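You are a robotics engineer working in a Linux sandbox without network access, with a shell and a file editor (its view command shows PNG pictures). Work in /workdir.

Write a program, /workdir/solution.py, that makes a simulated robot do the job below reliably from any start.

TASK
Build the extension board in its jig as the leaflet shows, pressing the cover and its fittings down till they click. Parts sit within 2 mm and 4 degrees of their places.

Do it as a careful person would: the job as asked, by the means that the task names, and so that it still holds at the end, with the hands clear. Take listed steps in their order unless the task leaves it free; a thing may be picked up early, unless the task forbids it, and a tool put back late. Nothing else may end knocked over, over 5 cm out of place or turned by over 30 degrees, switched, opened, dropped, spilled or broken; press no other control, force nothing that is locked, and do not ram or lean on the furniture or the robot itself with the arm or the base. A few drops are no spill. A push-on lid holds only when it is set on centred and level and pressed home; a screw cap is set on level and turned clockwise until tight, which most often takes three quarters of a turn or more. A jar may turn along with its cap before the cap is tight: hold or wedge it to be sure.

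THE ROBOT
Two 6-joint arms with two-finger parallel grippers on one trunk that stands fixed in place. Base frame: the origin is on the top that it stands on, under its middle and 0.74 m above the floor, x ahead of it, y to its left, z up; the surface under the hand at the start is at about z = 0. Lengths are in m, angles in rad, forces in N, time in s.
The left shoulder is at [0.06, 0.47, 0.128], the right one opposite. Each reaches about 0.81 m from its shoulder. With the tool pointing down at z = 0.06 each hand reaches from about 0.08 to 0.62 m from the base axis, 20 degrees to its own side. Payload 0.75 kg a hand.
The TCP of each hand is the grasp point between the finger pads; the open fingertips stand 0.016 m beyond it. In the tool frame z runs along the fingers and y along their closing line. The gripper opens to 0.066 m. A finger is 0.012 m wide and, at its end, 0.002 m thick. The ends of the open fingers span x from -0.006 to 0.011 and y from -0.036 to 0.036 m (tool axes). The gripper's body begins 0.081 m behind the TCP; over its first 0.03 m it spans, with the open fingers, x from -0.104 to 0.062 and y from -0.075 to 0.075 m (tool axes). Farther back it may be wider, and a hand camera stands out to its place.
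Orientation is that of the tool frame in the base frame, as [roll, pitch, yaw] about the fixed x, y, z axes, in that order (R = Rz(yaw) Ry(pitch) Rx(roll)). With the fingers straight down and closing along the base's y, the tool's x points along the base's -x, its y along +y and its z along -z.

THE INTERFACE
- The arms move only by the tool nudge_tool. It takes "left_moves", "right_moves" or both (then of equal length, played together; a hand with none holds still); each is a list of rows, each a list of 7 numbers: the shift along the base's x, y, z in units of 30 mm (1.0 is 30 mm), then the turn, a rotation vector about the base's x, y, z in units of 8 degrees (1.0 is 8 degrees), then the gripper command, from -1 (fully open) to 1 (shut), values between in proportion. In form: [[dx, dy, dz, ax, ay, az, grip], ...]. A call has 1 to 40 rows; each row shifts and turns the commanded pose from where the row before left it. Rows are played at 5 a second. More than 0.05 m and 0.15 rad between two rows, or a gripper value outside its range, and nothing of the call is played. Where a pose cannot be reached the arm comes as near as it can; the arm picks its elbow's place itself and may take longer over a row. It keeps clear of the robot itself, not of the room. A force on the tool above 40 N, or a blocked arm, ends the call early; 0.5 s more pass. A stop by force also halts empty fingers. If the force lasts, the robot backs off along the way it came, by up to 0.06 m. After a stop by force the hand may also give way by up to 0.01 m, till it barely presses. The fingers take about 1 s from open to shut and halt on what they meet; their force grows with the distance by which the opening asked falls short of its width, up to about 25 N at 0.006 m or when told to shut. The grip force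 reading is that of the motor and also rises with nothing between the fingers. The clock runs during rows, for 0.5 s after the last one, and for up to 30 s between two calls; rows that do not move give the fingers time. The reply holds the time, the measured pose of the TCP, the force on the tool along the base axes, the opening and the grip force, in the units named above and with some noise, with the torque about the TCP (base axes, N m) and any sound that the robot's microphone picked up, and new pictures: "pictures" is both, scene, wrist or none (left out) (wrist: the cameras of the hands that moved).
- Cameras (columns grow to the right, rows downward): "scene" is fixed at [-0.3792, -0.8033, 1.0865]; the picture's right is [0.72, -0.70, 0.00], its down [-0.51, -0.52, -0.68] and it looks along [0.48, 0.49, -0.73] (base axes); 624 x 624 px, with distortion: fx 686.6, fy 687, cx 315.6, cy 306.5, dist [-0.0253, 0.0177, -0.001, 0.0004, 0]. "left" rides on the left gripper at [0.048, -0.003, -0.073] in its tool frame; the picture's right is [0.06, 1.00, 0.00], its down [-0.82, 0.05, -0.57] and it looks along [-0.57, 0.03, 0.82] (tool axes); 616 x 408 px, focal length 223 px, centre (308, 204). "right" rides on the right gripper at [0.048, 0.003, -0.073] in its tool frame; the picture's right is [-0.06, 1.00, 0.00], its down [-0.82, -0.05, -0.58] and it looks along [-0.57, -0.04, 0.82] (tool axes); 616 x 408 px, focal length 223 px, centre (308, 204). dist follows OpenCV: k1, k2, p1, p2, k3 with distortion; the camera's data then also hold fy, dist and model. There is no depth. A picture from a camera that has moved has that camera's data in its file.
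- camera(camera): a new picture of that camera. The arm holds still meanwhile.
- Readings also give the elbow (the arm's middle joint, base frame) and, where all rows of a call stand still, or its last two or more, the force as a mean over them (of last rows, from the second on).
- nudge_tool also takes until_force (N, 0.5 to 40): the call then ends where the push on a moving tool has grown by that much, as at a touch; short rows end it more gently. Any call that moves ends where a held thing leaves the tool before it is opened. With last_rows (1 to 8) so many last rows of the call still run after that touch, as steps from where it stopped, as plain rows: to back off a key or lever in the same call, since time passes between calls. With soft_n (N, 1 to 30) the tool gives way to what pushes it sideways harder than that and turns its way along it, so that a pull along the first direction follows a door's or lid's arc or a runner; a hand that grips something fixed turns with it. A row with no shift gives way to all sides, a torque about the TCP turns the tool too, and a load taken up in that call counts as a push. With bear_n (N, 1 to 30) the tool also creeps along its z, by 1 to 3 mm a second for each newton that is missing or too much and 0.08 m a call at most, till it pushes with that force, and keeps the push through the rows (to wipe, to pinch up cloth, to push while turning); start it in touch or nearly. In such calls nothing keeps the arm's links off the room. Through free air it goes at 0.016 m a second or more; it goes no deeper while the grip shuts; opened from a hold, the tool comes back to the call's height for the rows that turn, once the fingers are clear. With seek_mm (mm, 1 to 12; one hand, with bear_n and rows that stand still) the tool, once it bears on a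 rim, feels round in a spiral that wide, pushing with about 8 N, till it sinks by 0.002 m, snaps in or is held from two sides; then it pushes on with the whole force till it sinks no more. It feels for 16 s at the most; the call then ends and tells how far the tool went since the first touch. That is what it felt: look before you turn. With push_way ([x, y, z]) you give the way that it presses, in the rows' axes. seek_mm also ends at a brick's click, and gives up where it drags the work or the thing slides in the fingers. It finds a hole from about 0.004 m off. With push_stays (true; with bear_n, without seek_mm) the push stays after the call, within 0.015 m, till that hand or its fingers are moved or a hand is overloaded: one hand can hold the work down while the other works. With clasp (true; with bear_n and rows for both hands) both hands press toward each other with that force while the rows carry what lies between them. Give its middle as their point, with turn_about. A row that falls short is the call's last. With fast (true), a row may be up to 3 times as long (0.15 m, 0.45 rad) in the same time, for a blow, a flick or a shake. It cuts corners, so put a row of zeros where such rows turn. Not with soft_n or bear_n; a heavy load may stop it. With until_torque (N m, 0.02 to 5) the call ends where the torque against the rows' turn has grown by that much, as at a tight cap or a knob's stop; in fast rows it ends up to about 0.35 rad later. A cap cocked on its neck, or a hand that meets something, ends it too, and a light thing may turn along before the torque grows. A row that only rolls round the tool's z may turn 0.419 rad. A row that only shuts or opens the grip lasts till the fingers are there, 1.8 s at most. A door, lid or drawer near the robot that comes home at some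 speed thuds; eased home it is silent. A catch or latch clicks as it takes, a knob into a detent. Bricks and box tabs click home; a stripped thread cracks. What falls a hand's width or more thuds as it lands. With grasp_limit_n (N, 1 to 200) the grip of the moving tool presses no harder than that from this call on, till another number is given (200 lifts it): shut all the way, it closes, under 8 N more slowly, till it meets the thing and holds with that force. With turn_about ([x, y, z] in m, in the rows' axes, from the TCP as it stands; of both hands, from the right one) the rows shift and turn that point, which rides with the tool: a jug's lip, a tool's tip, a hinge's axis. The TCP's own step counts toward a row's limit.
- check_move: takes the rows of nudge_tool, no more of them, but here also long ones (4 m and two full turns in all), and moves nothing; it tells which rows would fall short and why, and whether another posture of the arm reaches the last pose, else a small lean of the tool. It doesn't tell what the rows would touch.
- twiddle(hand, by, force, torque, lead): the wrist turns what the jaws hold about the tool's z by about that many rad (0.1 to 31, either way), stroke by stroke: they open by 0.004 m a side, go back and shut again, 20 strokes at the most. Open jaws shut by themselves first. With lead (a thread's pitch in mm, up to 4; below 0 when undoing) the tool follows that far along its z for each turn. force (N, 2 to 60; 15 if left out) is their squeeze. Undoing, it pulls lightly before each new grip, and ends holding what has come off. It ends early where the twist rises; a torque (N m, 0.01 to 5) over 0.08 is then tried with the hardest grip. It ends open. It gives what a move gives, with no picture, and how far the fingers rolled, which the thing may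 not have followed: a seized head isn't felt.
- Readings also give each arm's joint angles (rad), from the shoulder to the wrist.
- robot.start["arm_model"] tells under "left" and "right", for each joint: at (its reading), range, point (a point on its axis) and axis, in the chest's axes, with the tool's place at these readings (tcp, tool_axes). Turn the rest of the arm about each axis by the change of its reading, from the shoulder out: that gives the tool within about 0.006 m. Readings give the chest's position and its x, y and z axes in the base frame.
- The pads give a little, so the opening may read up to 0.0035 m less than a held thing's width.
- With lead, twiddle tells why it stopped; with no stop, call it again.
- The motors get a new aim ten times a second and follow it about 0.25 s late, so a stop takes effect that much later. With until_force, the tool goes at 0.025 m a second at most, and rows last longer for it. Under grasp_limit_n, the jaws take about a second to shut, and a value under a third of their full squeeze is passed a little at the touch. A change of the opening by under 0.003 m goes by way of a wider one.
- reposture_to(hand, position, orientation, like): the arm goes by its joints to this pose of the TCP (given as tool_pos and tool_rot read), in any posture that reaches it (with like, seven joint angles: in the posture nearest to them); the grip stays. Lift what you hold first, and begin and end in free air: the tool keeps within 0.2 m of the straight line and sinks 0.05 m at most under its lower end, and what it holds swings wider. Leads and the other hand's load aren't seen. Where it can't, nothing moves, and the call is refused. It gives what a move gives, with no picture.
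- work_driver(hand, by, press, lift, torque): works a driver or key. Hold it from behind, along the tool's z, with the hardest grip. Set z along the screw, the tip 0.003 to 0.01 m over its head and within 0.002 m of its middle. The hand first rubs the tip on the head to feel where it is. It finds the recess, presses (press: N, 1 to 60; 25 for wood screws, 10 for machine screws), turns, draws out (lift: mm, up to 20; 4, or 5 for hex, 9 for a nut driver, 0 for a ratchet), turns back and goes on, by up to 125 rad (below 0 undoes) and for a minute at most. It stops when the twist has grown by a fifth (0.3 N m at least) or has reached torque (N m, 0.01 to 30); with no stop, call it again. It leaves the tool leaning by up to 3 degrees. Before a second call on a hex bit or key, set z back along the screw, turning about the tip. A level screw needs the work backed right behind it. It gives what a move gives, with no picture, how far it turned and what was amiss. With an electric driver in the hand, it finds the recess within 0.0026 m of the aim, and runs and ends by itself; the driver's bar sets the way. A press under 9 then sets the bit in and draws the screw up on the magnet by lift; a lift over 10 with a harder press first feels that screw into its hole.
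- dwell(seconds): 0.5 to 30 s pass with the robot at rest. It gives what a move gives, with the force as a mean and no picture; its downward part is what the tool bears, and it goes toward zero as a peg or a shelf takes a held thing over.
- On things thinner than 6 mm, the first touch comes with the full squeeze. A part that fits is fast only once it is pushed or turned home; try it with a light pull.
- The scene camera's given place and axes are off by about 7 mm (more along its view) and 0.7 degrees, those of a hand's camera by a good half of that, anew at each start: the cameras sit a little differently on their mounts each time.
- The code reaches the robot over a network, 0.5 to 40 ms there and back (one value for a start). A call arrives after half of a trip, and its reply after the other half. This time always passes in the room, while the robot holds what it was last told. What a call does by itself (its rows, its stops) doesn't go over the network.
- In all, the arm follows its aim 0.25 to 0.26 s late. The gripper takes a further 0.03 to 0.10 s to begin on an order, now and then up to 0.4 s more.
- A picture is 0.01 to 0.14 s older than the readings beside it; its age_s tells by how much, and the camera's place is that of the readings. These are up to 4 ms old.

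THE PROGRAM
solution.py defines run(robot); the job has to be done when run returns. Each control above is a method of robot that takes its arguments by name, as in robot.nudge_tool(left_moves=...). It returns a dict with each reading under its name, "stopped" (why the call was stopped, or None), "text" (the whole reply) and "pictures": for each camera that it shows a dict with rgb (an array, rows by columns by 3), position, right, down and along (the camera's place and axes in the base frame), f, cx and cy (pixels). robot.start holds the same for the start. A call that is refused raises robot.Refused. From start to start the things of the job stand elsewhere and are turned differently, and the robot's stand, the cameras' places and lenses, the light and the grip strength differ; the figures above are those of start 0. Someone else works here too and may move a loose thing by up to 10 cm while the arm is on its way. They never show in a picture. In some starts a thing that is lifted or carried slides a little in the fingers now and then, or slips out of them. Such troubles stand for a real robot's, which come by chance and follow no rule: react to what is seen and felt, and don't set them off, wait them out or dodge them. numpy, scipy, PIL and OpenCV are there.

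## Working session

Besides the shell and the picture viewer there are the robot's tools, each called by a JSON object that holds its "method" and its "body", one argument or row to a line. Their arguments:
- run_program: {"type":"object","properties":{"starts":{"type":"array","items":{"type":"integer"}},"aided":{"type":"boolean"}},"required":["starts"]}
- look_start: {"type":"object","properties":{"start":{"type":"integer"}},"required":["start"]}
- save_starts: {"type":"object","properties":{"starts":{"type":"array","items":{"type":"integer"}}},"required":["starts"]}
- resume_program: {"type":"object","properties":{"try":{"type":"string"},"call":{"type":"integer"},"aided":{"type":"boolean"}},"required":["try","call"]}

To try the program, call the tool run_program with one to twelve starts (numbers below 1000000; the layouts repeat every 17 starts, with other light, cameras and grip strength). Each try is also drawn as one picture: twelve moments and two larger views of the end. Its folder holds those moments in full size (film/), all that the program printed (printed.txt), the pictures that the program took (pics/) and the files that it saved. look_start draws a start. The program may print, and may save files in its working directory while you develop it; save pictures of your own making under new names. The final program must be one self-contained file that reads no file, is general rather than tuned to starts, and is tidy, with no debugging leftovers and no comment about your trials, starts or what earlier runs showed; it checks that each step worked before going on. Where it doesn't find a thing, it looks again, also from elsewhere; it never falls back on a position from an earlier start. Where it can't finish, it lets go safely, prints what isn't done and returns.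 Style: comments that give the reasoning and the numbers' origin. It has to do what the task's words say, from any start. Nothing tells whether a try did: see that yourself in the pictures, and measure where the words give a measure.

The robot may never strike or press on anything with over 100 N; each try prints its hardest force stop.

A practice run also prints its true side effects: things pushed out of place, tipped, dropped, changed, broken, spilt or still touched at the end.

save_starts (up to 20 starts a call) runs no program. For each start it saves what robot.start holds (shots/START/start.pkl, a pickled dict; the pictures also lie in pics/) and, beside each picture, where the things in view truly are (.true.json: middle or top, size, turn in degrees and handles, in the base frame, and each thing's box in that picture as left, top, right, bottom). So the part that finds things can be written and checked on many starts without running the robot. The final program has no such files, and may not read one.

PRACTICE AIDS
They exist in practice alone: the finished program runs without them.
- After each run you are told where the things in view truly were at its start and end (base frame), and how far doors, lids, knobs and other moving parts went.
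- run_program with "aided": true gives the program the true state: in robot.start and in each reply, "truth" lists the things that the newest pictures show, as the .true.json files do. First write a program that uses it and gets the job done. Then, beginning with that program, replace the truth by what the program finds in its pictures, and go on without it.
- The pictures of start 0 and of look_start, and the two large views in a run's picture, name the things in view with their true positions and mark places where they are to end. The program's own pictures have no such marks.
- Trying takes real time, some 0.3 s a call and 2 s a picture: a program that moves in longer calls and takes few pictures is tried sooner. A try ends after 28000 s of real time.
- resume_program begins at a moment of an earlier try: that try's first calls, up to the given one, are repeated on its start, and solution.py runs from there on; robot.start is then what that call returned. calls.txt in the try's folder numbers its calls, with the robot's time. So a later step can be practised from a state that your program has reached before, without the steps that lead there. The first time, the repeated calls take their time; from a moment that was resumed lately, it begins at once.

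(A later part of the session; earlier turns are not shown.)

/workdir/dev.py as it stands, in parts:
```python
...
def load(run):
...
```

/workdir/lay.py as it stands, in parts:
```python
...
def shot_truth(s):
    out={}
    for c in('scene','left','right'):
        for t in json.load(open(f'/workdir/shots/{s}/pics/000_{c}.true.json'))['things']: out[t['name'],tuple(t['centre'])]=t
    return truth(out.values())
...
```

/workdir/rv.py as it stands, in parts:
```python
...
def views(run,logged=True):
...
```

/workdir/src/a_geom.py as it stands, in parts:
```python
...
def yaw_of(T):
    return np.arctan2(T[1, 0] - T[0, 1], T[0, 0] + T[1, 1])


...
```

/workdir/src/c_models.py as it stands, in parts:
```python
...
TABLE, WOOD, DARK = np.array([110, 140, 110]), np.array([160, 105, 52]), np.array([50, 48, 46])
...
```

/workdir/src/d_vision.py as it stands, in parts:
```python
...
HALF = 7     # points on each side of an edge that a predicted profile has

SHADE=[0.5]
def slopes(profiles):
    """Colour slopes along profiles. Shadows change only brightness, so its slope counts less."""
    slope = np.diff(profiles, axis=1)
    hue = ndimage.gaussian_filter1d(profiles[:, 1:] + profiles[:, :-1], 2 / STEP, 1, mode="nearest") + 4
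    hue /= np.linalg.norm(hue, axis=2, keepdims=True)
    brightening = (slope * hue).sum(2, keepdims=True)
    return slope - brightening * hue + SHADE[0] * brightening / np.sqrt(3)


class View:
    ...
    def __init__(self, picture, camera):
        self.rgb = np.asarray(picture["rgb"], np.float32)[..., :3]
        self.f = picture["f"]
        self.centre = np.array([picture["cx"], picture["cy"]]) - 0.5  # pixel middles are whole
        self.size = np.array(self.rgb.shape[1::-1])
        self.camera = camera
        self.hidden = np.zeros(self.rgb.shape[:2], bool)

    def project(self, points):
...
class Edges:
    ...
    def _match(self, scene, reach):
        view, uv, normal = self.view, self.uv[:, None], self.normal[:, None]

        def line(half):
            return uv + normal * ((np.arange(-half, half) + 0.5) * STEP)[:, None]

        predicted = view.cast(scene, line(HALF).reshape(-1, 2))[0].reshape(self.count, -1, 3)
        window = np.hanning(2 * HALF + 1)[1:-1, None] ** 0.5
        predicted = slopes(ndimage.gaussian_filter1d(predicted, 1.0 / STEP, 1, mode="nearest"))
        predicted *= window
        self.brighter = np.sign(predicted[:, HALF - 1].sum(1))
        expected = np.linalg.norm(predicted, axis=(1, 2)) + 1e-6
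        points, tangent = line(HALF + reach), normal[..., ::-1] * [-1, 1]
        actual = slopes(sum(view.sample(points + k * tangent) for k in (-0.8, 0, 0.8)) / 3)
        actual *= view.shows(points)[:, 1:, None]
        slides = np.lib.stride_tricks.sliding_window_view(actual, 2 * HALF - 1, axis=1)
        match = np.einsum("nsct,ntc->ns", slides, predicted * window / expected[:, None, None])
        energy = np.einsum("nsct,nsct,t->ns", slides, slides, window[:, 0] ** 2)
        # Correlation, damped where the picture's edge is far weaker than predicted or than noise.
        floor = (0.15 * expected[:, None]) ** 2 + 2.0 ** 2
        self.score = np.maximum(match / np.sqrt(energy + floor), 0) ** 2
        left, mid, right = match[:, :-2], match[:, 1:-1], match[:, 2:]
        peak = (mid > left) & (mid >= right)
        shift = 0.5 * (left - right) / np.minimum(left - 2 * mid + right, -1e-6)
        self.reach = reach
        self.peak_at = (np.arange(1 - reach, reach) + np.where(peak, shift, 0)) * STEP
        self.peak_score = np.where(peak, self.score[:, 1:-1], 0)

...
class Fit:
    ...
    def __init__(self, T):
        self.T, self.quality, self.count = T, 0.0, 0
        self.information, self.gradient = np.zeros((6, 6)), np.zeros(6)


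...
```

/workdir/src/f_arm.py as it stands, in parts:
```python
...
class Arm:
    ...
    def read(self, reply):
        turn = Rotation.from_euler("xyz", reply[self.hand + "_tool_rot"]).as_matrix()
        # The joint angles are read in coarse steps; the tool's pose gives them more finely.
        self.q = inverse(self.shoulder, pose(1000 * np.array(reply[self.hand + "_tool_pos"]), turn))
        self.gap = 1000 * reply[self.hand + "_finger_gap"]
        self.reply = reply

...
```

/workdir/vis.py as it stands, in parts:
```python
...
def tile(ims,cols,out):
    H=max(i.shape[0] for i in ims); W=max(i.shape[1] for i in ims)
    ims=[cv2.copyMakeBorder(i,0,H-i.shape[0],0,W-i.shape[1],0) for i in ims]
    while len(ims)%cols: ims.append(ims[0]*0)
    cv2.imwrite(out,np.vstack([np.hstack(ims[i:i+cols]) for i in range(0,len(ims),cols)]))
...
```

```bash
cd /workdir; cat j1.py dev.py rv.py vis.py lay.py; ls runs; ls runs/011_start1 runs/011_start1/pics | head -40; cat runs/011_start1/calls.txt | head -5
```

```text
import sys,re; sys.path.insert(0,'/workdir/src'); sys.path.insert(0,'/workdir')
from h_room import *
from dev import Logged
from lay import truth
np.set_printoptions(precision=1,suppress=True,linewidth=200)
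def tw(T): return to_twist(T)*[1,1,1,57.3,57.3,57.3]
class Job:
    def __init__(s,robot):
        s.robot=robot; s.arms=[Arm(robot,h) for h in('left','right')]; s.cal=Calibration(s.arms); s.room=Room()
    def scene(s,view,skip=()):
        C=inv(view.camera); out=[(t.kind.mesh,C@t.T) for t in s.room.things if t not in skip]
        return out
    def fingers(s,arm):
        view=arm.view(True); seen=inv(arm.mount)
        fit=fit_body(view,finger_body(arm.gap),seen,2*s.cal.doubt(view,seen,'fingers'))
        if fit.quality>.45: s.cal.add(view,fit,'fingers')
        print('fing %.2f'%fit.quality,end=' ')
    def sync(s,arm):
        if arm.held: arm.held[0].T=arm.tool@arm.held[1]
    def register(s,view):
        s.sync(view.arm)
        built=[t for t in s.room.things if t.seat is not None]; seen=inv(view.camera)@s.cal.jig
        fit=fit_body(view,[(t.kind.mesh,t.seat) for t in built],seen,2*s.cal.doubt(view,seen,'jig'),s.scene(view,built))
        T=s.cal.jig
        if fit.quality>.3 and fit.count>40:
            s.cal.add(view,fit,'jig'); T=view.camera@fit.T
        print('   reg %.2f %d %.0f'%(fit.quality,fit.count,getattr(fit,'surprise',0)),tw(inv(s.cal.jig)@T))
        for t in built: t.T=T@t.seat
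        s.sync(view.arm)
    def measure(s,view,t,shift,turn):
        seen=inv(view.camera)@t.T
        fit=fit_body(view,t.kind.body,seen,2*s.cal.doubt(view,seen)+spread((shift,shift,.1),(.1,.1,turn)),s.scene(view,[t]))
        if fit.quality>.4 and t.kind in(SHELL,COVER,STAND,SOCKET,BLOCK) and fit.count>40: s.cal.add(view,fit,'table')
        T=view.camera@fit.T
        print('   meas',t.kind.name,'%.2f %d'%(fit.quality,fit.count),tw(inv(t.T)@T))
        if fit.quality>.2: t.T=flat(*T[:2,3],t.T[2,3],yaw_of(T))
        return T
    def inhand(s,view):
        arm=view.arm; t,H=arm.held; seen=inv(arm.mount)@H
        A=adjoint(inv(H)@pose(FINGERTIP))
        fit=fit_body(view,t.kind.body,seen,A@spread((1,.5,.7),(.7,1.5,.7))@A.T,s.scene(view,[t]))
        H2=arm.mount@fit.T
        print('   hand %.2f %d'%(fit.quality,fit.count),tw(inv(H)@H2),'gap %.1f'%arm.gap)
        if fit.quality>.25: arm.held=(t,H2)
        s.sync(arm)
    def travel(s,arm,goal,picture=False):
        pts=hand_points(arm.gap if arm.held else max(arm.gap,arm.opening)); skip=[]
        if arm.held: pts=np.vstack([pts,carry(arm.held[1],load_points(arm.held[0].kind))]); skip=[arm.held[0]]
        arm.follow(plan_way(arm,arm.within_reach(goal),s.room.obstacles(skip),pts),picture)
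    def park(s,arm):
        s.travel(arm,pose((300,480*arm.side,150),DOWN))
    def say(s,text):
        return [l for l in text.split('\n') if not re.match('(left|right|chest|time)',l) and 'pic' not in l]
    def step(s,kind,place):
        jig=s.room.things[0]
        t=[t for t in s.room.things if t.kind is kind and t.seat is None][0]
        turns=[flat(0,0,0,2*np.pi*k/kind.turns) for k in range(kind.turns)]
        targets=[jig.T@place@k for k in turns]
        cost,arm,grasp,opening,T=plan_transfer(s.arms,t,targets,s.room.obstacles([t]))
        place=place@turns[[x is T for x in targets].index(True)]
        print('==',kind.name,arm.hand,'cost %.1f'%cost,opening,'t=%.0f'%arm.reply['time'])
        s.robot.note=lambda:(kind.name,s.phase,[(x.kind.name,x.T.copy()) for x in s.room.things],[(a.offsets,a.mount,a.held and a.held[1]) for a in s.arms])
        s.phase='pick'
        if s.active not in(None,arm): s.park(s.active)
        s.active=arm; arm.opening=opening
        above=kind.top-kind.grip_at[2]
        s.travel(arm,raised(t.T@grasp.tool,above+50),True); s.measure(arm.view(),t,4,3)
        arm.move(arm.within_reach(raised(t.T@grasp.tool,above+8)),picture=True); T=s.measure(arm.view(),t,1,1)
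        arm.home_in(raised(t.T@grasp.tool,above+3),1)
        arm.move(raised(t.T@grasp.tool,2),5); arm.home_in(t.T@grasp.tool,.7)
        H=inv(arm.tool)@t.T; print('   at grasp',tw(H@grasp.tool))
        s.phase='close'
        arm.grip(0); H=inv(arm.tool)@t.T
        arm.held=(t,H); print('   closed',tw(H@grasp.tool),arm.gap,arm.reply[arm.hand+'_grasp_force'])
        s.phase='lift'
        arm.move(arm.within_reach(raised(arm.tool,35)),picture=True); s.inhand(arm.view())
        goal=lambda h:raised(jig.T@place,h)@inv(arm.held[1])
        s.phase='hover'
        s.travel(arm,goal(kind.depth+25),True); v=arm.view(); s.inhand(v); s.register(v)
        s.phase='near'
        arm.move(goal(kind.depth+4),picture=True); v=arm.view(); s.inhand(v); s.register(v)
        def err(): return tw(inv(jig.T@place)@arm.tool@arm.held[1])
        arm.home_in(goal(kind.depth+2),.5,arm.held[1][:3,3]); print('   over',err())
        s.phase='insert'
        for h in(kind.depth-3,0):
            heard=arm.play(arm.aims_for(arm.line(goal(h),2)),1); print('   in',err(),s.say(heard))
        base=arm.aim
        for F in (4,8,12,16,20) if kind.clicks else (4,):
            heard=arm.play([arm.pushed(base,F)],2); print('   F',F,err(),arm.reply[arm.hand+'_contact_force'],s.say(heard))
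            if 'click' in heard: break
        arm.play([arm.pushed(base,2),base],2,True); v=arm.view(); s.inhand(v); s.register(v); print('   rest',err())
        s.phase='open'
        arm.opening=arm.gap; arm.grip(min(grasp.width+LET_GO,WIDEST)); arm.held=None; t.seat=place; t.T=jig.T@place
        s.phase='leave'
        arm.move(arm.within_reach(raised(arm.tool,40)),picture=True); v=arm.view(); s.register(v)
        seen=inv(v.camera)@t.T; fit=fit_body(v,kind.body,seen,spread(1.5,1.5),s.scene(v,[t])); print('   seat %.2f'%fit.quality,tw(inv(seen)@fit.T),
          [(x['centre'],x['yaw'],x['tilt'],x['foot_top_z']) for x in arm.reply['truth'] if np.linalg.norm(np.array(x['centre'][:2])*1000-t.T[:2,3])<6 and kind.name.split()[-1] in x['name']])
    def run(s):
        from lay import shot_truth; import os
        items=shot_truth(int(os.getcwd().split('start')[-1])%17); items.sort(key=lambda i:i[0] is not JIG)
        s.room.things=[Thing(k,T) for k,T in items]; jig=s.room.things[0]; jig.seat=np.eye(4)
        s.cal.state[24:]=*jig.T[:2,3],yaw_of(jig.T); s.cal.covariance[24:,24:]=np.diag([4,4,.001]); s.active=None
        for arm in s.arms:
            s.fingers(arm)
            for g in(40,14): arm.grip(g,True); s.fingers(arm)
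            arm.opening=66; print()
        for arm in s.arms: s.park(arm)
        for arm in s.arms:
            for dy,z,yaw in((200,160,90),(120,130,45),(100,110,130)):
                s.travel(arm,pose(jig.T[:3,3]+[0,dy*arm.side,z],rot(-Z*yaw*DEG*arm.side)@DOWN),True); s.register(arm.view())
            s.park(arm); print(arm.offsets*1000)
        for kind,place in STEPS:
            if any(t.kind is kind and t.seat is None for t in s.room.things): s.step(kind,place)
        s.park(s.active)
def run(robot):
    robot=Logged(robot)
    try: Job(robot).run()
    finally: robot.save()
"""Development helpers: logging proxy."""
import pickle, time, copy, numpy as np
class Logged:
    def __init__(s,robot):
        s._r=robot; s.Refused=robot.Refused; s.start=robot.start; s.log=[('start',{},s._slim(robot.start),None)]; s.note=None
    def _slim(s,r):
        r=dict(r)
        if r.get('pictures'):
            import cv2
            r['pictures']={c:{**{a:b for a,b in p.items() if a!='rgb'},'png':cv2.imencode('.png',np.ascontiguousarray(p['rgb']))[1]} for c,p in r['pictures'].items()}
        return r
    def __getattr__(s,n):
        def f(**k):
            try: r=getattr(s._r,n)(**k)
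            except s.Refused as e:
                s.log.append((n,k,{'refused':str(e)},None)); raise
            s.log.append((n,copy.deepcopy(k),s._slim(r),copy.deepcopy(s.note() if callable(s.note) else s.note))); return r
        return f
    def save(s): pickle.dump(s.log,open('log.pkl','wb'))
def load(run):
    import cv2
    L=pickle.load(open(f'/workdir/runs/{run}/log.pkl','rb'))
    class P(dict):
        def __missing__(s,k):
            if k=='rgb': return cv2.imdecode(s['png'],1)
            raise KeyError(k)
    for n,k,r,_ in L:
        if r.get('pictures'): r['pictures']={c:P(p) for c,p in r['pictures'].items()}
    return L
"""Views of a logged run, with the calibration that the run had (or none)."""
from vis import *
from h_room import *
from lay import truth,shot_truth,KIND
class R: pass
def arms_of(L):
    r=R(); r.start=L[0][2]; return [Arm(r,h) for h in('left','right')]
def views(run,logged=True):
    L=dev.load(run); arms=arms_of(L)
    for i,(n,k,r,note) in enumerate(L):
        for j,a in enumerate(arms):
            if a.hand in (r.get('pictures') or {}):
                a.read(r)
                if logged and i+1<len(L) and L[i+1][3]: a.offsets,a.mount=L[i+1][3][3][j][:2]
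                v=a.view(); v.i,v.note,v.reply=i,note,r; yield v
import sys; sys.path.insert(0,'/workdir/src')
from d_vision import *
import dev
np.set_printoptions(precision=2,suppress=True,linewidth=200)
def campose(p): 
    R=np.array([p['right'],p['down'],p['along']]).T
    return pose(np.array(p['position'])*1000,Rotation.from_matrix(R).as_matrix())
def overlay(view,items,scale=2,roi=None,fits=()):
    im=cv2.resize(np.clip(255*(view.rgb/255)**0.8,0,255).astype(np.uint8)[...,::-1],None,fx=scale,fy=scale,interpolation=cv2.INTER_CUBIC)
    for f in fits:
        if not f.count: continue
        e=f.edges; mv,_=e.offsets(f.T); miss,w=e.nearest(mv,0.6)
        for uv,ww in zip(view.project(carry(f.T,e.X)),w):
            cv2.circle(im,tuple(np.round(((uv+.5)*scale-.5)*16).astype(int)),16,(0,255,255) if ww>0.1 else (255,0,255),-1,cv2.LINE_AA,4)
    for m,T in items:
        X,uv,n,_,_=view.edge_points(m,T,1.5)
        if not len(X): continue
        d=np.maximum(view.cast(items,uv+.1*n)[1],view.cast(items,uv-.1*n)[1])
        for p in uv[d>carry(T,X)[:,2]-.3]:
            cv2.circle(im,tuple(np.round(((p+.5)*scale-.5)*16).astype(int)),8,(255,255,0),-1,cv2.LINE_AA,4)
    if roi is not None:
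        x0,y0,x1,y1=[int(a*scale) for a in roi]; im=im[max(y0,0):y1,max(x0,0):x1]
    return im
def render(view,scene):
    uv=np.stack(np.meshgrid(np.arange(view.size[0]),np.arange(view.size[1])),-1).reshape(-1,2).astype(float)
    return view.cast(scene,uv)[0].reshape(view.size[1],view.size[0],3)[...,::-1].astype(np.uint8)
def tile(ims,cols,out):
    H=max(i.shape[0] for i in ims); W=max(i.shape[1] for i in ims)
    ims=[cv2.copyMakeBorder(i,0,H-i.shape[0],0,W-i.shape[1],0) for i in ims]
    while len(ims)%cols: ims.append(ims[0]*0)
    cv2.imwrite(out,np.vstack([np.hstack(ims[i:i+cols]) for i in range(0,len(ims),cols)]))
def rectify(view,T,z,x0,x1,y0,y1,k=6,grid=10):
    xs=np.arange(x0,x1,1/k); ys=np.arange(y1,y0,-1/k)
    g=np.stack(np.meshgrid(xs,ys),-1); g=np.concatenate([g,np.full(g.shape[:2]+(1,),z)],-1)
    im=np.clip(255*(np.clip(view.sample(view.project(carry(T,g))),0,255)/255)**.8,0,255).astype(np.uint8)[...,::-1].copy()
    for x in range(int(np.ceil(x0/grid))*grid,int(x1),grid):
        c=int(round((x-x0)*k)); im[::3,c]=(0,255,255); cv2.putText(im,str(x),(c+1,10),0,.35,(0,255,255))
    for y in range(int(np.ceil(y0/grid))*grid,int(y1),grid):
        c=int(round((y1-y)*k)); im[min(c,len(im)-1),::3]=(0,255,255); cv2.putText(im,str(y),(1,c-1),0,.35,(0,255,255))
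    return im
import sys,json; sys.path.insert(0,'/workdir/src')
from d_vision import *
KIND={'white lower shell':SHELL,'red contact strip':STRIPS['red'],'green contact strip':STRIPS['green'],'black contact strip':STRIPS['black'],'terminal block':TERMINAL,'blue cover':COVER,'socket insert':SOCKET,'switch module':SWITCH,'fuse holder':FUSE,'pilot lens':LENS,'strip stand':STAND,'small parts stand':BLOCK,'leaflet':LEAFLET}
def truth(things):
    out=[]
    for t in things:
        if t['name'] not in KIND: continue
        k=KIND[t['name']]; T=flat(t['centre'][0]*1000,t['centre'][1]*1000,t['foot_top_z'][0]*1000,t['yaw']*DEG)
        if k is SHELL: T=T@flat(1.5,0)
        if k is LEAFLET: T=T@flat(0,-96.5)
        out.append((k,T))
        if k is BLOCK: out.append((JIG,flat(T[0,3]-105,T[1,3]-370,0,-90*DEG)))
    return out
def shot_truth(s):
    out={}
    for c in('scene','left','right'):
        for t in json.load(open(f'/workdir/shots/{s}/pics/000_{c}.true.json'))['things']: out[t['name'],tuple(t['centre'])]=t
    return truth(out.values())
def plan(items,k=0.3,W=(-150,800),H=(-750,750)):
    im=np.full((int((W[1]-W[0])*k),int((H[1]-H[0])*k),3),(110,140,110),np.uint8)
    px=lambda p:np.round(np.c_[(H[1]-p[:,1])*k,(W[1]-p[:,0])*k]).astype(np.int32)
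    for c,r in(((60,470),105),((60,-470),105),((0,0),50)): cv2.circle(im,tuple(px(np.array([c]))[0].tolist()),int(r*k),(40,40,40),-1)
    for kind,T in sorted(items,key=lambda i:i[1][2,3]+(i[0].top if i[0] is not LEAFLET else 0)):
        for f,c,n in sorted(zip(kind.mesh.faces,kind.mesh.colours,kind.mesh.normals),key=lambda a:a[0][0][:,2].mean()):
            if n[2]>.3: cv2.fillConvexPoly(im,px(carry(T,f[0])),c[::-1].tolist())
    return im
if __name__=='__main__':
    ims=[]
    for s in range(17):
        im=plan(shot_truth(s),.27); cv2.putText(im,str(s),(3,18),0,.6,(0,0,0),2); ims.append(cv2.copyMakeBorder(im,1,1,1,1,0))
    while len(ims)%4: ims.append(ims[0]*0)
    cv2.imwrite('v/a.png',np.vstack([np.hstack(ims[i:i+4]) for i in range(0,len(ims),4)]))
002_start5
003_start5
004_start2
004_start5
005_start5
006_start0
006_start2
006_start7
007_start0
008_start0
009_start0
010_start0
011_start1
011_start2
011_start3
011_start4
011_start5
011_start7
011_start8
011_start9
runs/011_start1:
calls.txt
film
film.png
log.pkl
pics
printed.txt
solution.py

runs/011_start1/pics:
000_left.json
000_left.png
000_right.json
000_right.png
000_scene.json
000_scene.png
001_left.json
001_left.png
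002_left.json
002_left.png
003_right.json
003_right.png
004_right.json
004_right.png
009_left.json
009_left.png
011_left.json
011_left.png
012_left.json
012_left.png
014_left.json
014_left.png
016_left.json
016_left.png
017_left.json
017_left.png
019_left.json
019_left.png
022_left.json
022_left.png
1 1.5 s nudge_tool
2 3.0 s nudge_tool
3 4.7 s nudge_tool
4 6.2 s nudge_tool
5 11.3 s nudge_tool
```

View /workdir/start0/pics/000_scene.png

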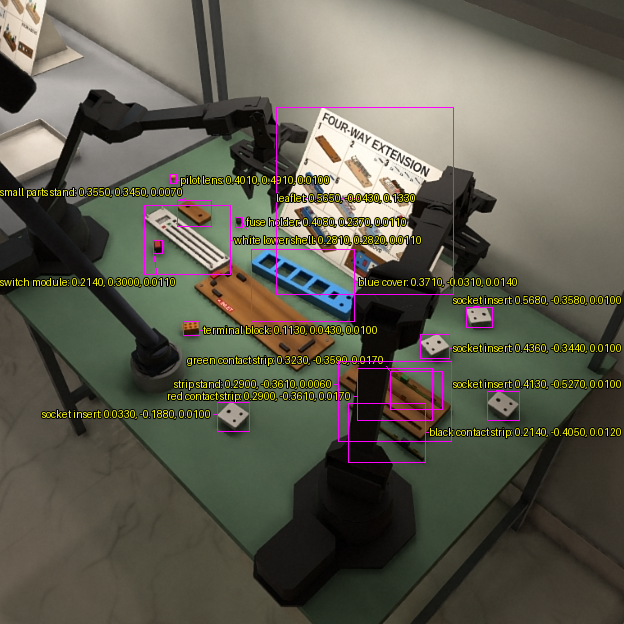

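```bash
cd /workdir; cat > m1.py <<'E'
from rv import *
import sys
run=sys.argv[1]
ims=[]
for v in views(run):
    if v.note and v.note[1]=='survey' and v.i>6:
        im=v.rgb[...,::-1].astype(np.uint8).copy(); cv2.putText(im,str(v.i),(3,18),0,.6,(0,255,255),2); ims.append(im)
print(len(ims))
tile(ims[:9] if sys.argv[2]=='0' else ims[7:16],3,'v/a.png')
E
python m1.py 011_start4 0; cp v/a.png v/b.png; python m1.py 011_start4 1; python lay.py 2>/dev/null >/dev/null && cp v/a.png v/lay.png;  python m1.py 011_start4 1
```

```text
16
16
16
```

View /workdir/v/b.png

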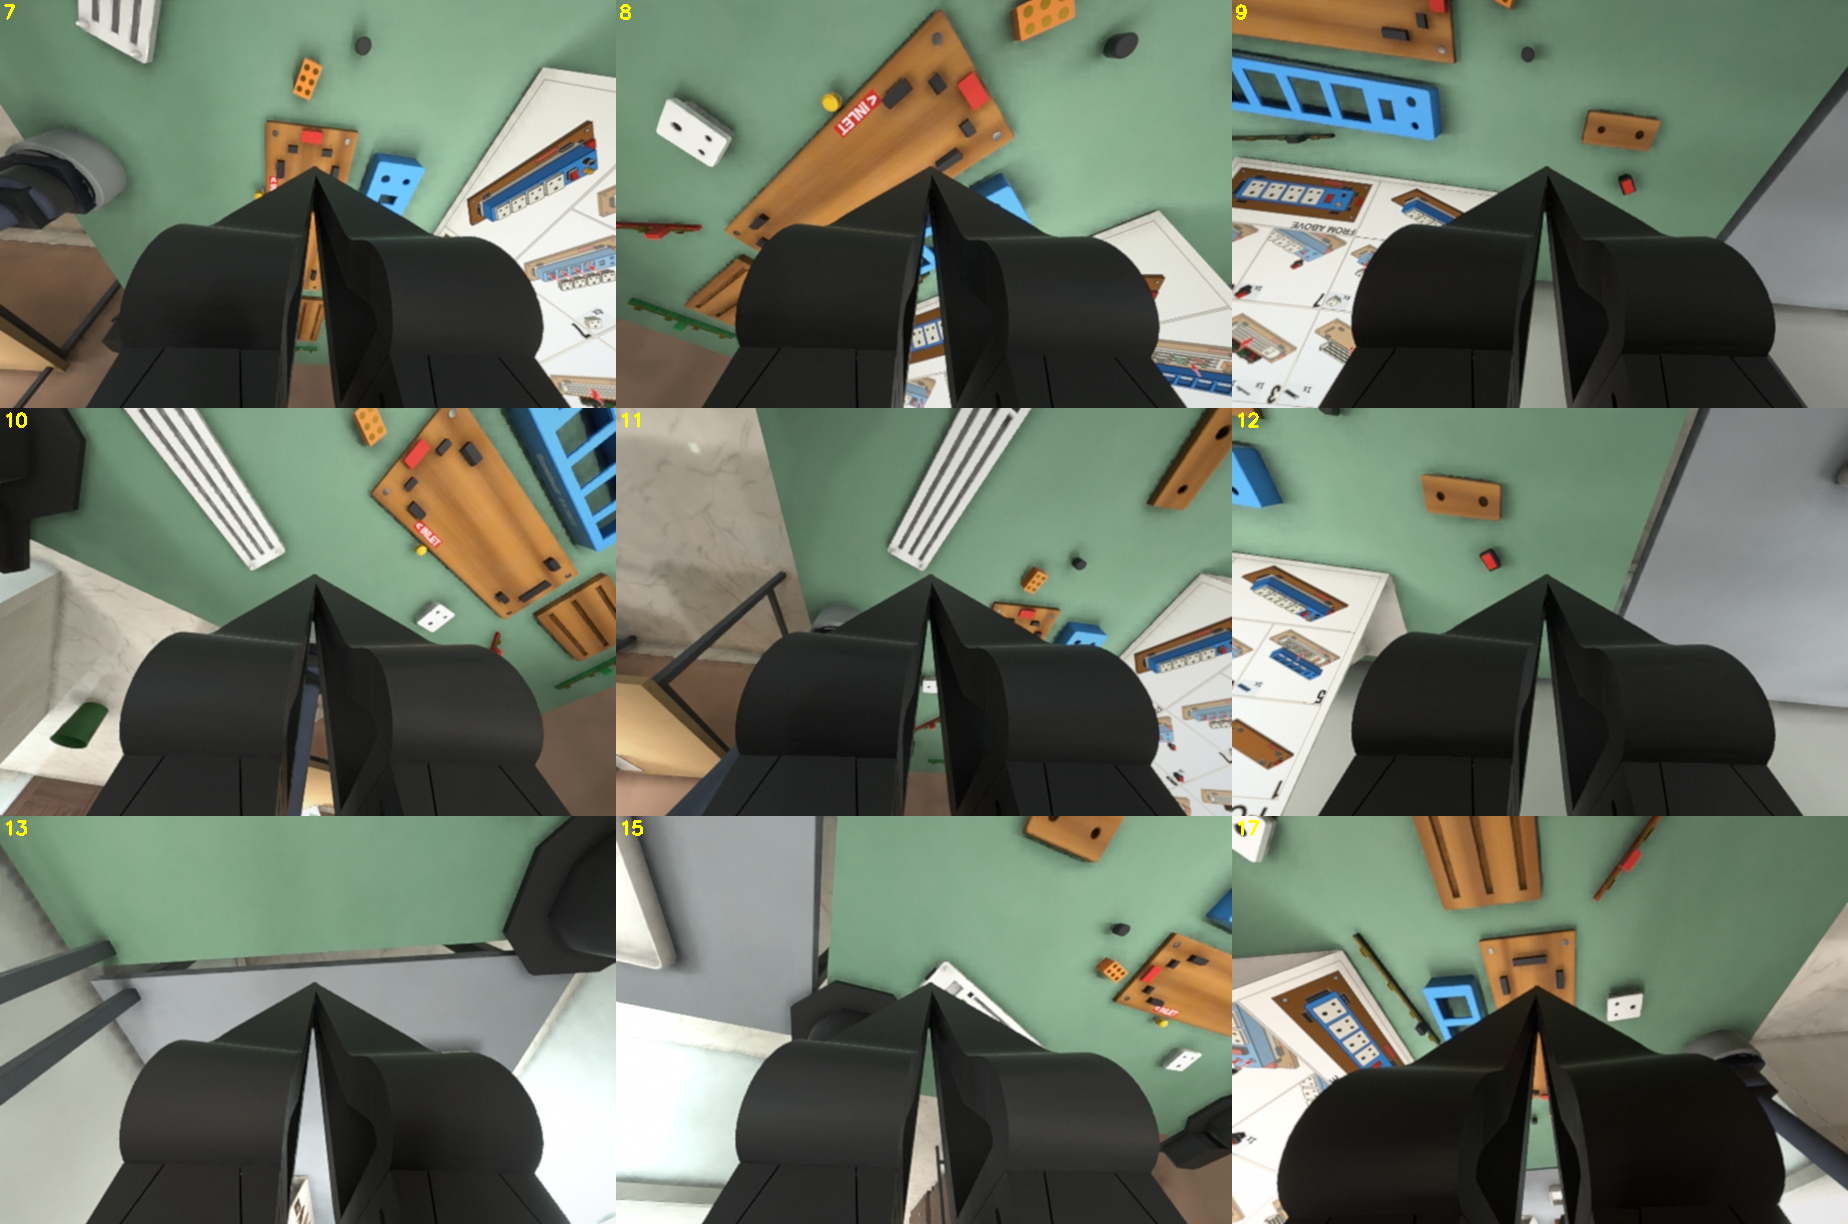

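View /workdir/v/a.png

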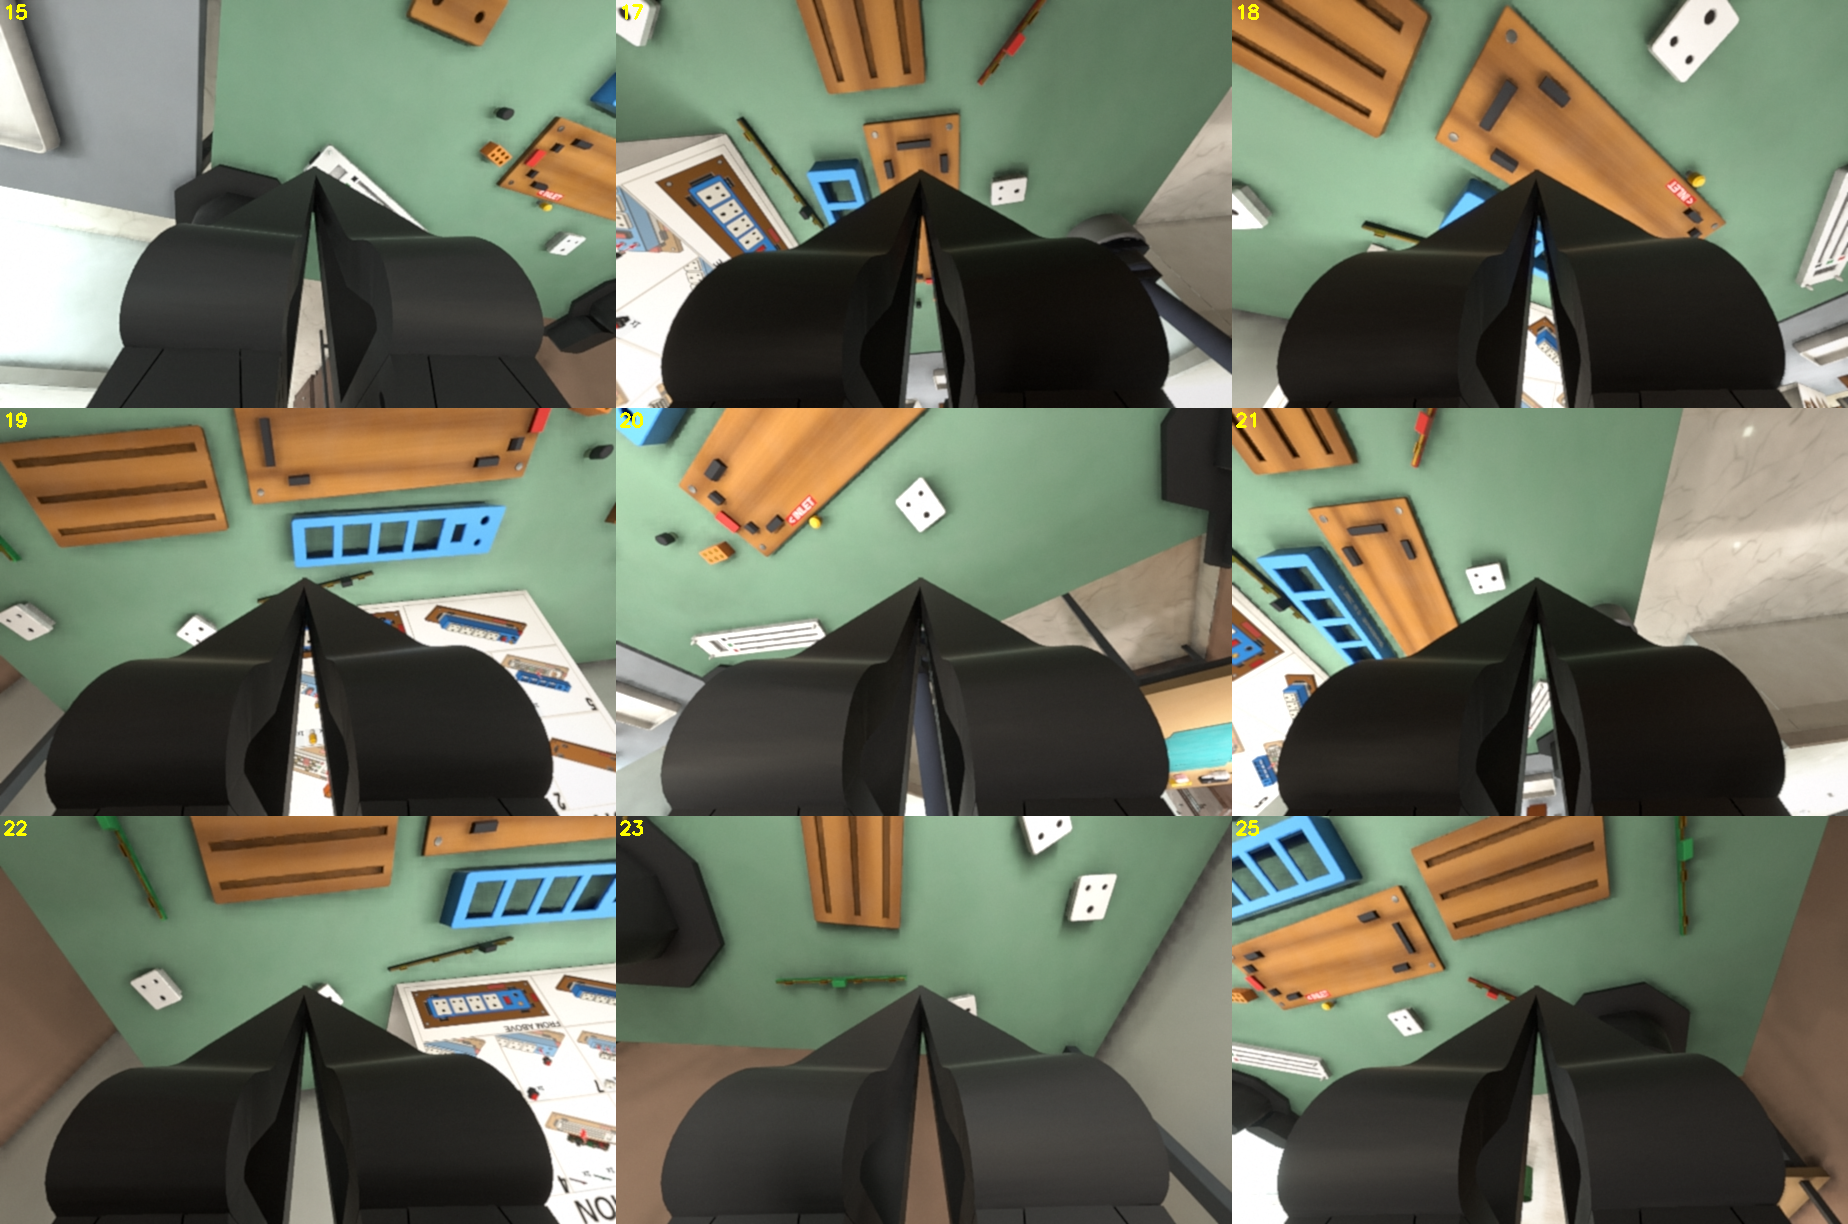

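View /workdir/v/lay.png

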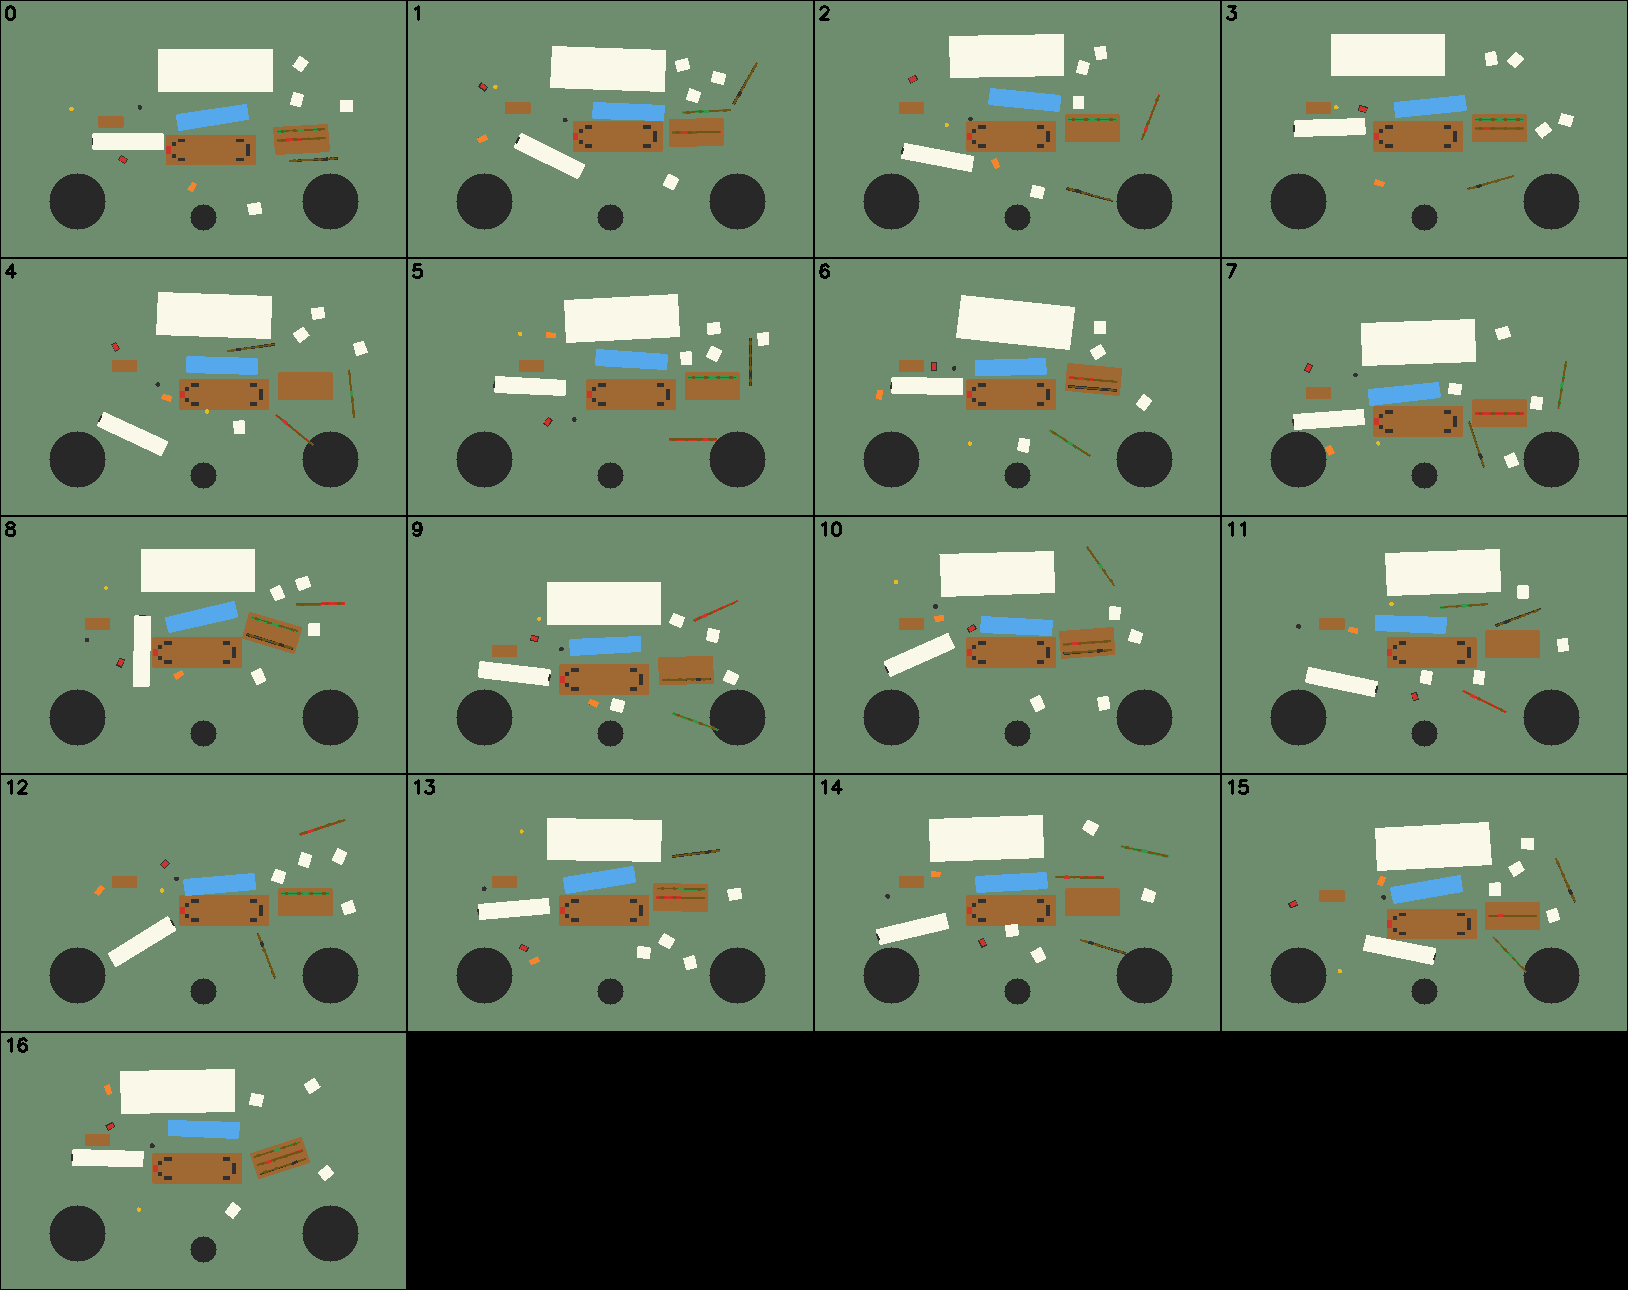

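```bash
cd /workdir; cat > m2.py <<'E'
from rv import *
import pickle
ims=[]
for s in range(17):
    st=pickle.load(open(f'shots/{s}/start.pkl','rb'))
    print(s,st['left_tool_pos'],st['right_tool_pos'],[T[:2,3].round().tolist()+[round(yaw_of(T)/DEG)] for k,T in shot_truth(s) if k is LEAFLET])
    if s%2==0 and s<16:
      for c in('left','right'): ims.append(cv2.resize(st['pictures'][c]['rgb'][...,::-1],None,fx=.6,fy=.6,interpolation=cv2.INTER_AREA))
tile(ims,4,'v/a.png')
E
python m2.py
```

```text
0 [0.3464, 0.0636, 0.2097] [0.4318, -0.3254, 0.2119] [[468.0, -43.0, -90]]
1 [0.3448, 0.071, 0.2097] [0.3474, -0.2309, 0.2124] [[473.0, 12.0, -92]]
2 [0.3305, 0.1244, 0.2539] [0.3152, -0.1574, 0.2113] [[521.0, 40.0, -89]]
3 [0.3193, 0.1518, 0.2536] [0.3092, -0.1697, 0.2436] [[524.0, 138.0, -90]]
4 [0.3458, 0.0667, 0.2099] [0.291, -0.2025, 0.2835] [[517.0, -35.0, -92]]
5 [0.2871, 0.0067, 0.21] [0.2744, -0.2243, 0.315] [[505.0, -45.0, -87]]
6 [0.3174, 0.1549, 0.2462] [0.3262, -0.1339, 0.2622] [[490.0, 17.0, -96]]
7 [0.3426, 0.0865, 0.2483] [0.2947, -0.1964, 0.2648] [[416.0, 22.0, -88]]
8 [0.3383, 0.0969, 0.2105] [0.3047, -0.1796, 0.2909] [[526.0, 22.0, -90]]
9 [0.3405, 0.0903, 0.2099] [0.3246, -0.1377, 0.2576] [[402.0, 25.0, -90]]
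10 [0.3294, 0.1245, 0.211] [0.3059, -0.1766, 0.2368] [[514.0, 74.0, -88]]
11 [0.3351, 0.1118, 0.2451] [0.3164, -0.1556, 0.2111] [[518.0, -70.0, -88]]
12 [0.3952, 0.4714, 0.2503] [0.3382, -0.4222, 0.2575] []
13 [0.3383, 0.0992, 0.2099] [0.3822, -0.2345, 0.212] [[484.0, 27.0, -91]]
14 [0.3024, 0.1837, 0.2634] [0.3339, -0.1097, 0.2106] [[490.0, 114.0, -88]]
15 [0.3945, 0.4697, 0.2019] [0.2987, -0.2935, 0.3415] [[461.0, -35.0, -87]]
16 [0.2809, 0.0671, 0.2668] [0.3674, -0.1969, 0.2113] [[509.0, 95.0, -89]]
```

View /workdir/v/a.png

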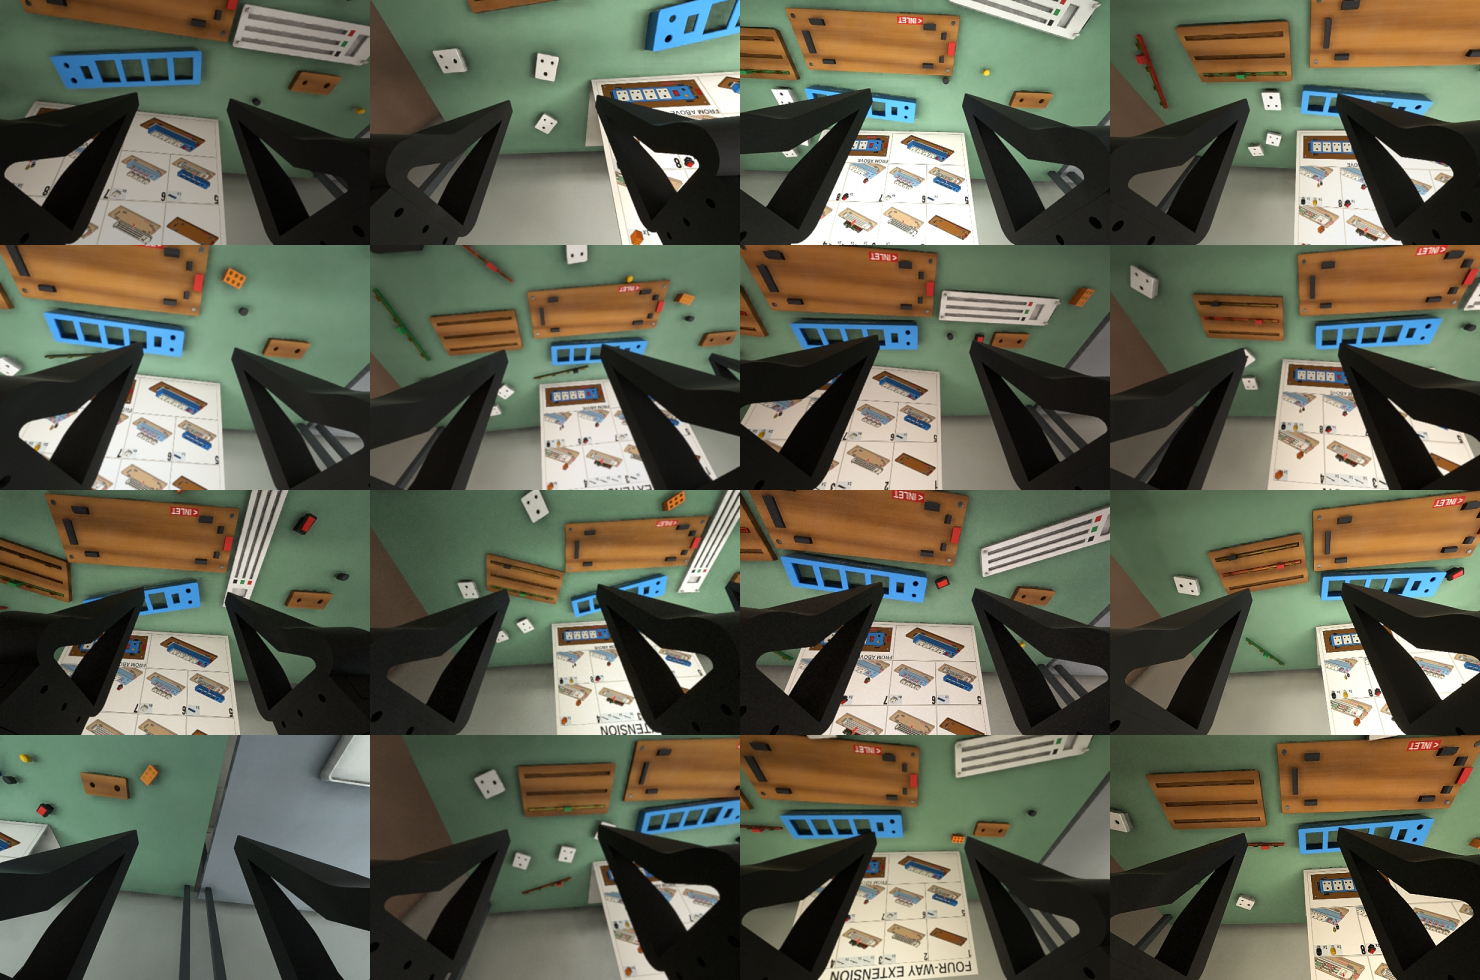

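```bash
cd /workdir; python - <<'E'
import re
p='src/d_vision.py'; s=open(p).read()
s=s.replace("SHADE=[0.5]\n","").replace("SHADE[0]","0.5")
s=s.replace("        self.brighter = np.sign(predicted[:, HALF - 1].sum(1))\n","")
s=s.replace("self.T, self.quality, self.count = T, 0.0, 0\n","self.T, self.quality, self.count, self.surprise = T, 0.0, 0, 0.0\n")
s=s.replace('''        self.rgb = np.asarray(picture["rgb"], np.float32)[..., :3]
''','''        self.rgb = np.asarray(picture["rgb"], np.float32)[..., :3]
        # Exposure and colour cast differ between pictures; the green table serves as a grey card.
        sample = self.rgb[::4, ::4].reshape(-1, 3)
        green = sample[(sample[:, 1] > 1.1 * sample[:, ::2].max(1)) & (sample[:, 1] > 45)]
        if len(green) > 150:
            self.rgb = self.rgb * (TABLE / np.median(green, axis=0)).astype(np.float32)
''')
open(p,'w').write(s)
E
cat > c1.py <<'E'
# colour statistics per model colour, from truth-seeded fits
from rv import *
import collections
D=collections.defaultdict(list)
for st in (1,2,3,4,5,7,8,9):
    for v in views(f'011_start{st}'):
        if not(v.note and v.note[1]=='survey' and v.i>6): continue
        px=v.rgb[::3,::3][~v.hidden[::3,::3]]; g=px[(px[:,1]>1.1*px[:,::2].max(1))&(px[:,1]>30)]
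        if len(g)>100: D['table'].append(g[np.random.choice(len(g),200)])
        for name,test in dict(wood=lambda p:(p[:,0]>1.25*p[:,1])&(p[:,0]<1.75*p[:,1])&(p[:,1]>1.5*p[:,2])&(p[:,1]<2.6*p[:,2]),blue=lambda p:(p[:,2]>1.8*p[:,0])&(p[:,2]>60),red=lambda p:p[:,0]>2.6*p[:,1]).items():
            g=px[test(px)]
            if len(g)>20: D[name,st,v.arm.hand].append(g)
t=np.vstack(D['table']); n=t/np.linalg.norm(t,axis=1)[:,None]; T=TABLE/np.linalg.norm(TABLE)
b=t@T/np.linalg.norm(TABLE); ang=np.arccos(np.clip(n@T,-1,1))/DEG
print(np.percentile(b,[.5,2,10,50,90,98,99.5]),np.percentile(ang,[50,90,98,99.5]))
for lo,hi in((.2,.5),(.5,.7),(.7,.9),(.9,1.1),(1.1,1.6)):
    m=(b>lo)&(b<hi); print(lo,hi,m.sum(),np.median(t[m]/b[m,None],0),np.percentile(ang[m],[50,90]))
for name in('wood','blue','red'):
    print(name,[np.median(np.vstack(v),0).round().astype(int).tolist() for k,v in D.items() if k[0]==name])
E
OMP_NUM_THREADS=1 python c1.py
```

```text
[0.33 0.55 0.77 1.   1.26 1.42 1.55] [0.43 0.93 2.43 4.22]
0.2 0.5 371 [112.35 140.2  107.98] [2.53 6.38]
0.5 0.7 992 [110.66 140.16 109.01] [0.76 2.37]
0.7 0.9 5358 [110.09 140.22 109.51] [0.48 1.02]
0.9 1.1 10961 [109.92 140.05 109.98] [0.34 0.68]
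1.1 1.6 7838 [110.47 138.92 110.83] [0.51 0.94]
wood [[162, 108, 56], [173, 118, 64], [162, 108, 56], [164, 112, 59], [163, 108, 57], [167, 113, 59], [156, 107, 56], [161, 112, 60], [156, 108, 55], [163, 113, 60], [157, 102, 53], [155, 104, 56], [167, 110, 57], [179, 120, 64], [157, 103, 54], [163, 107, 57]]
blue [[80, 149, 203], [106, 187, 229], [69, 132, 180], [96, 177, 221], [73, 160, 219], [104, 195, 253], [78, 144, 190], [96, 173, 211], [53, 101, 138], [100, 184, 239], [85, 177, 257], [95, 178, 226], [90, 180, 248], [89, 166, 228], [81, 168, 239], [98, 204, 294]]
red [[202, 58, 48], [93, 29, 8], [200, 57, 47], [100, 28, 19], [182, 53, 37], [96, 28, 9], [198, 62, 51], [188, 58, 49], [192, 58, 47], [97, 30, 20], [196, 53, 43], [122, 39, 24], [203, 55, 43], [35, 12, 0], [209, 61, 49], [105, 32, 14]]
```

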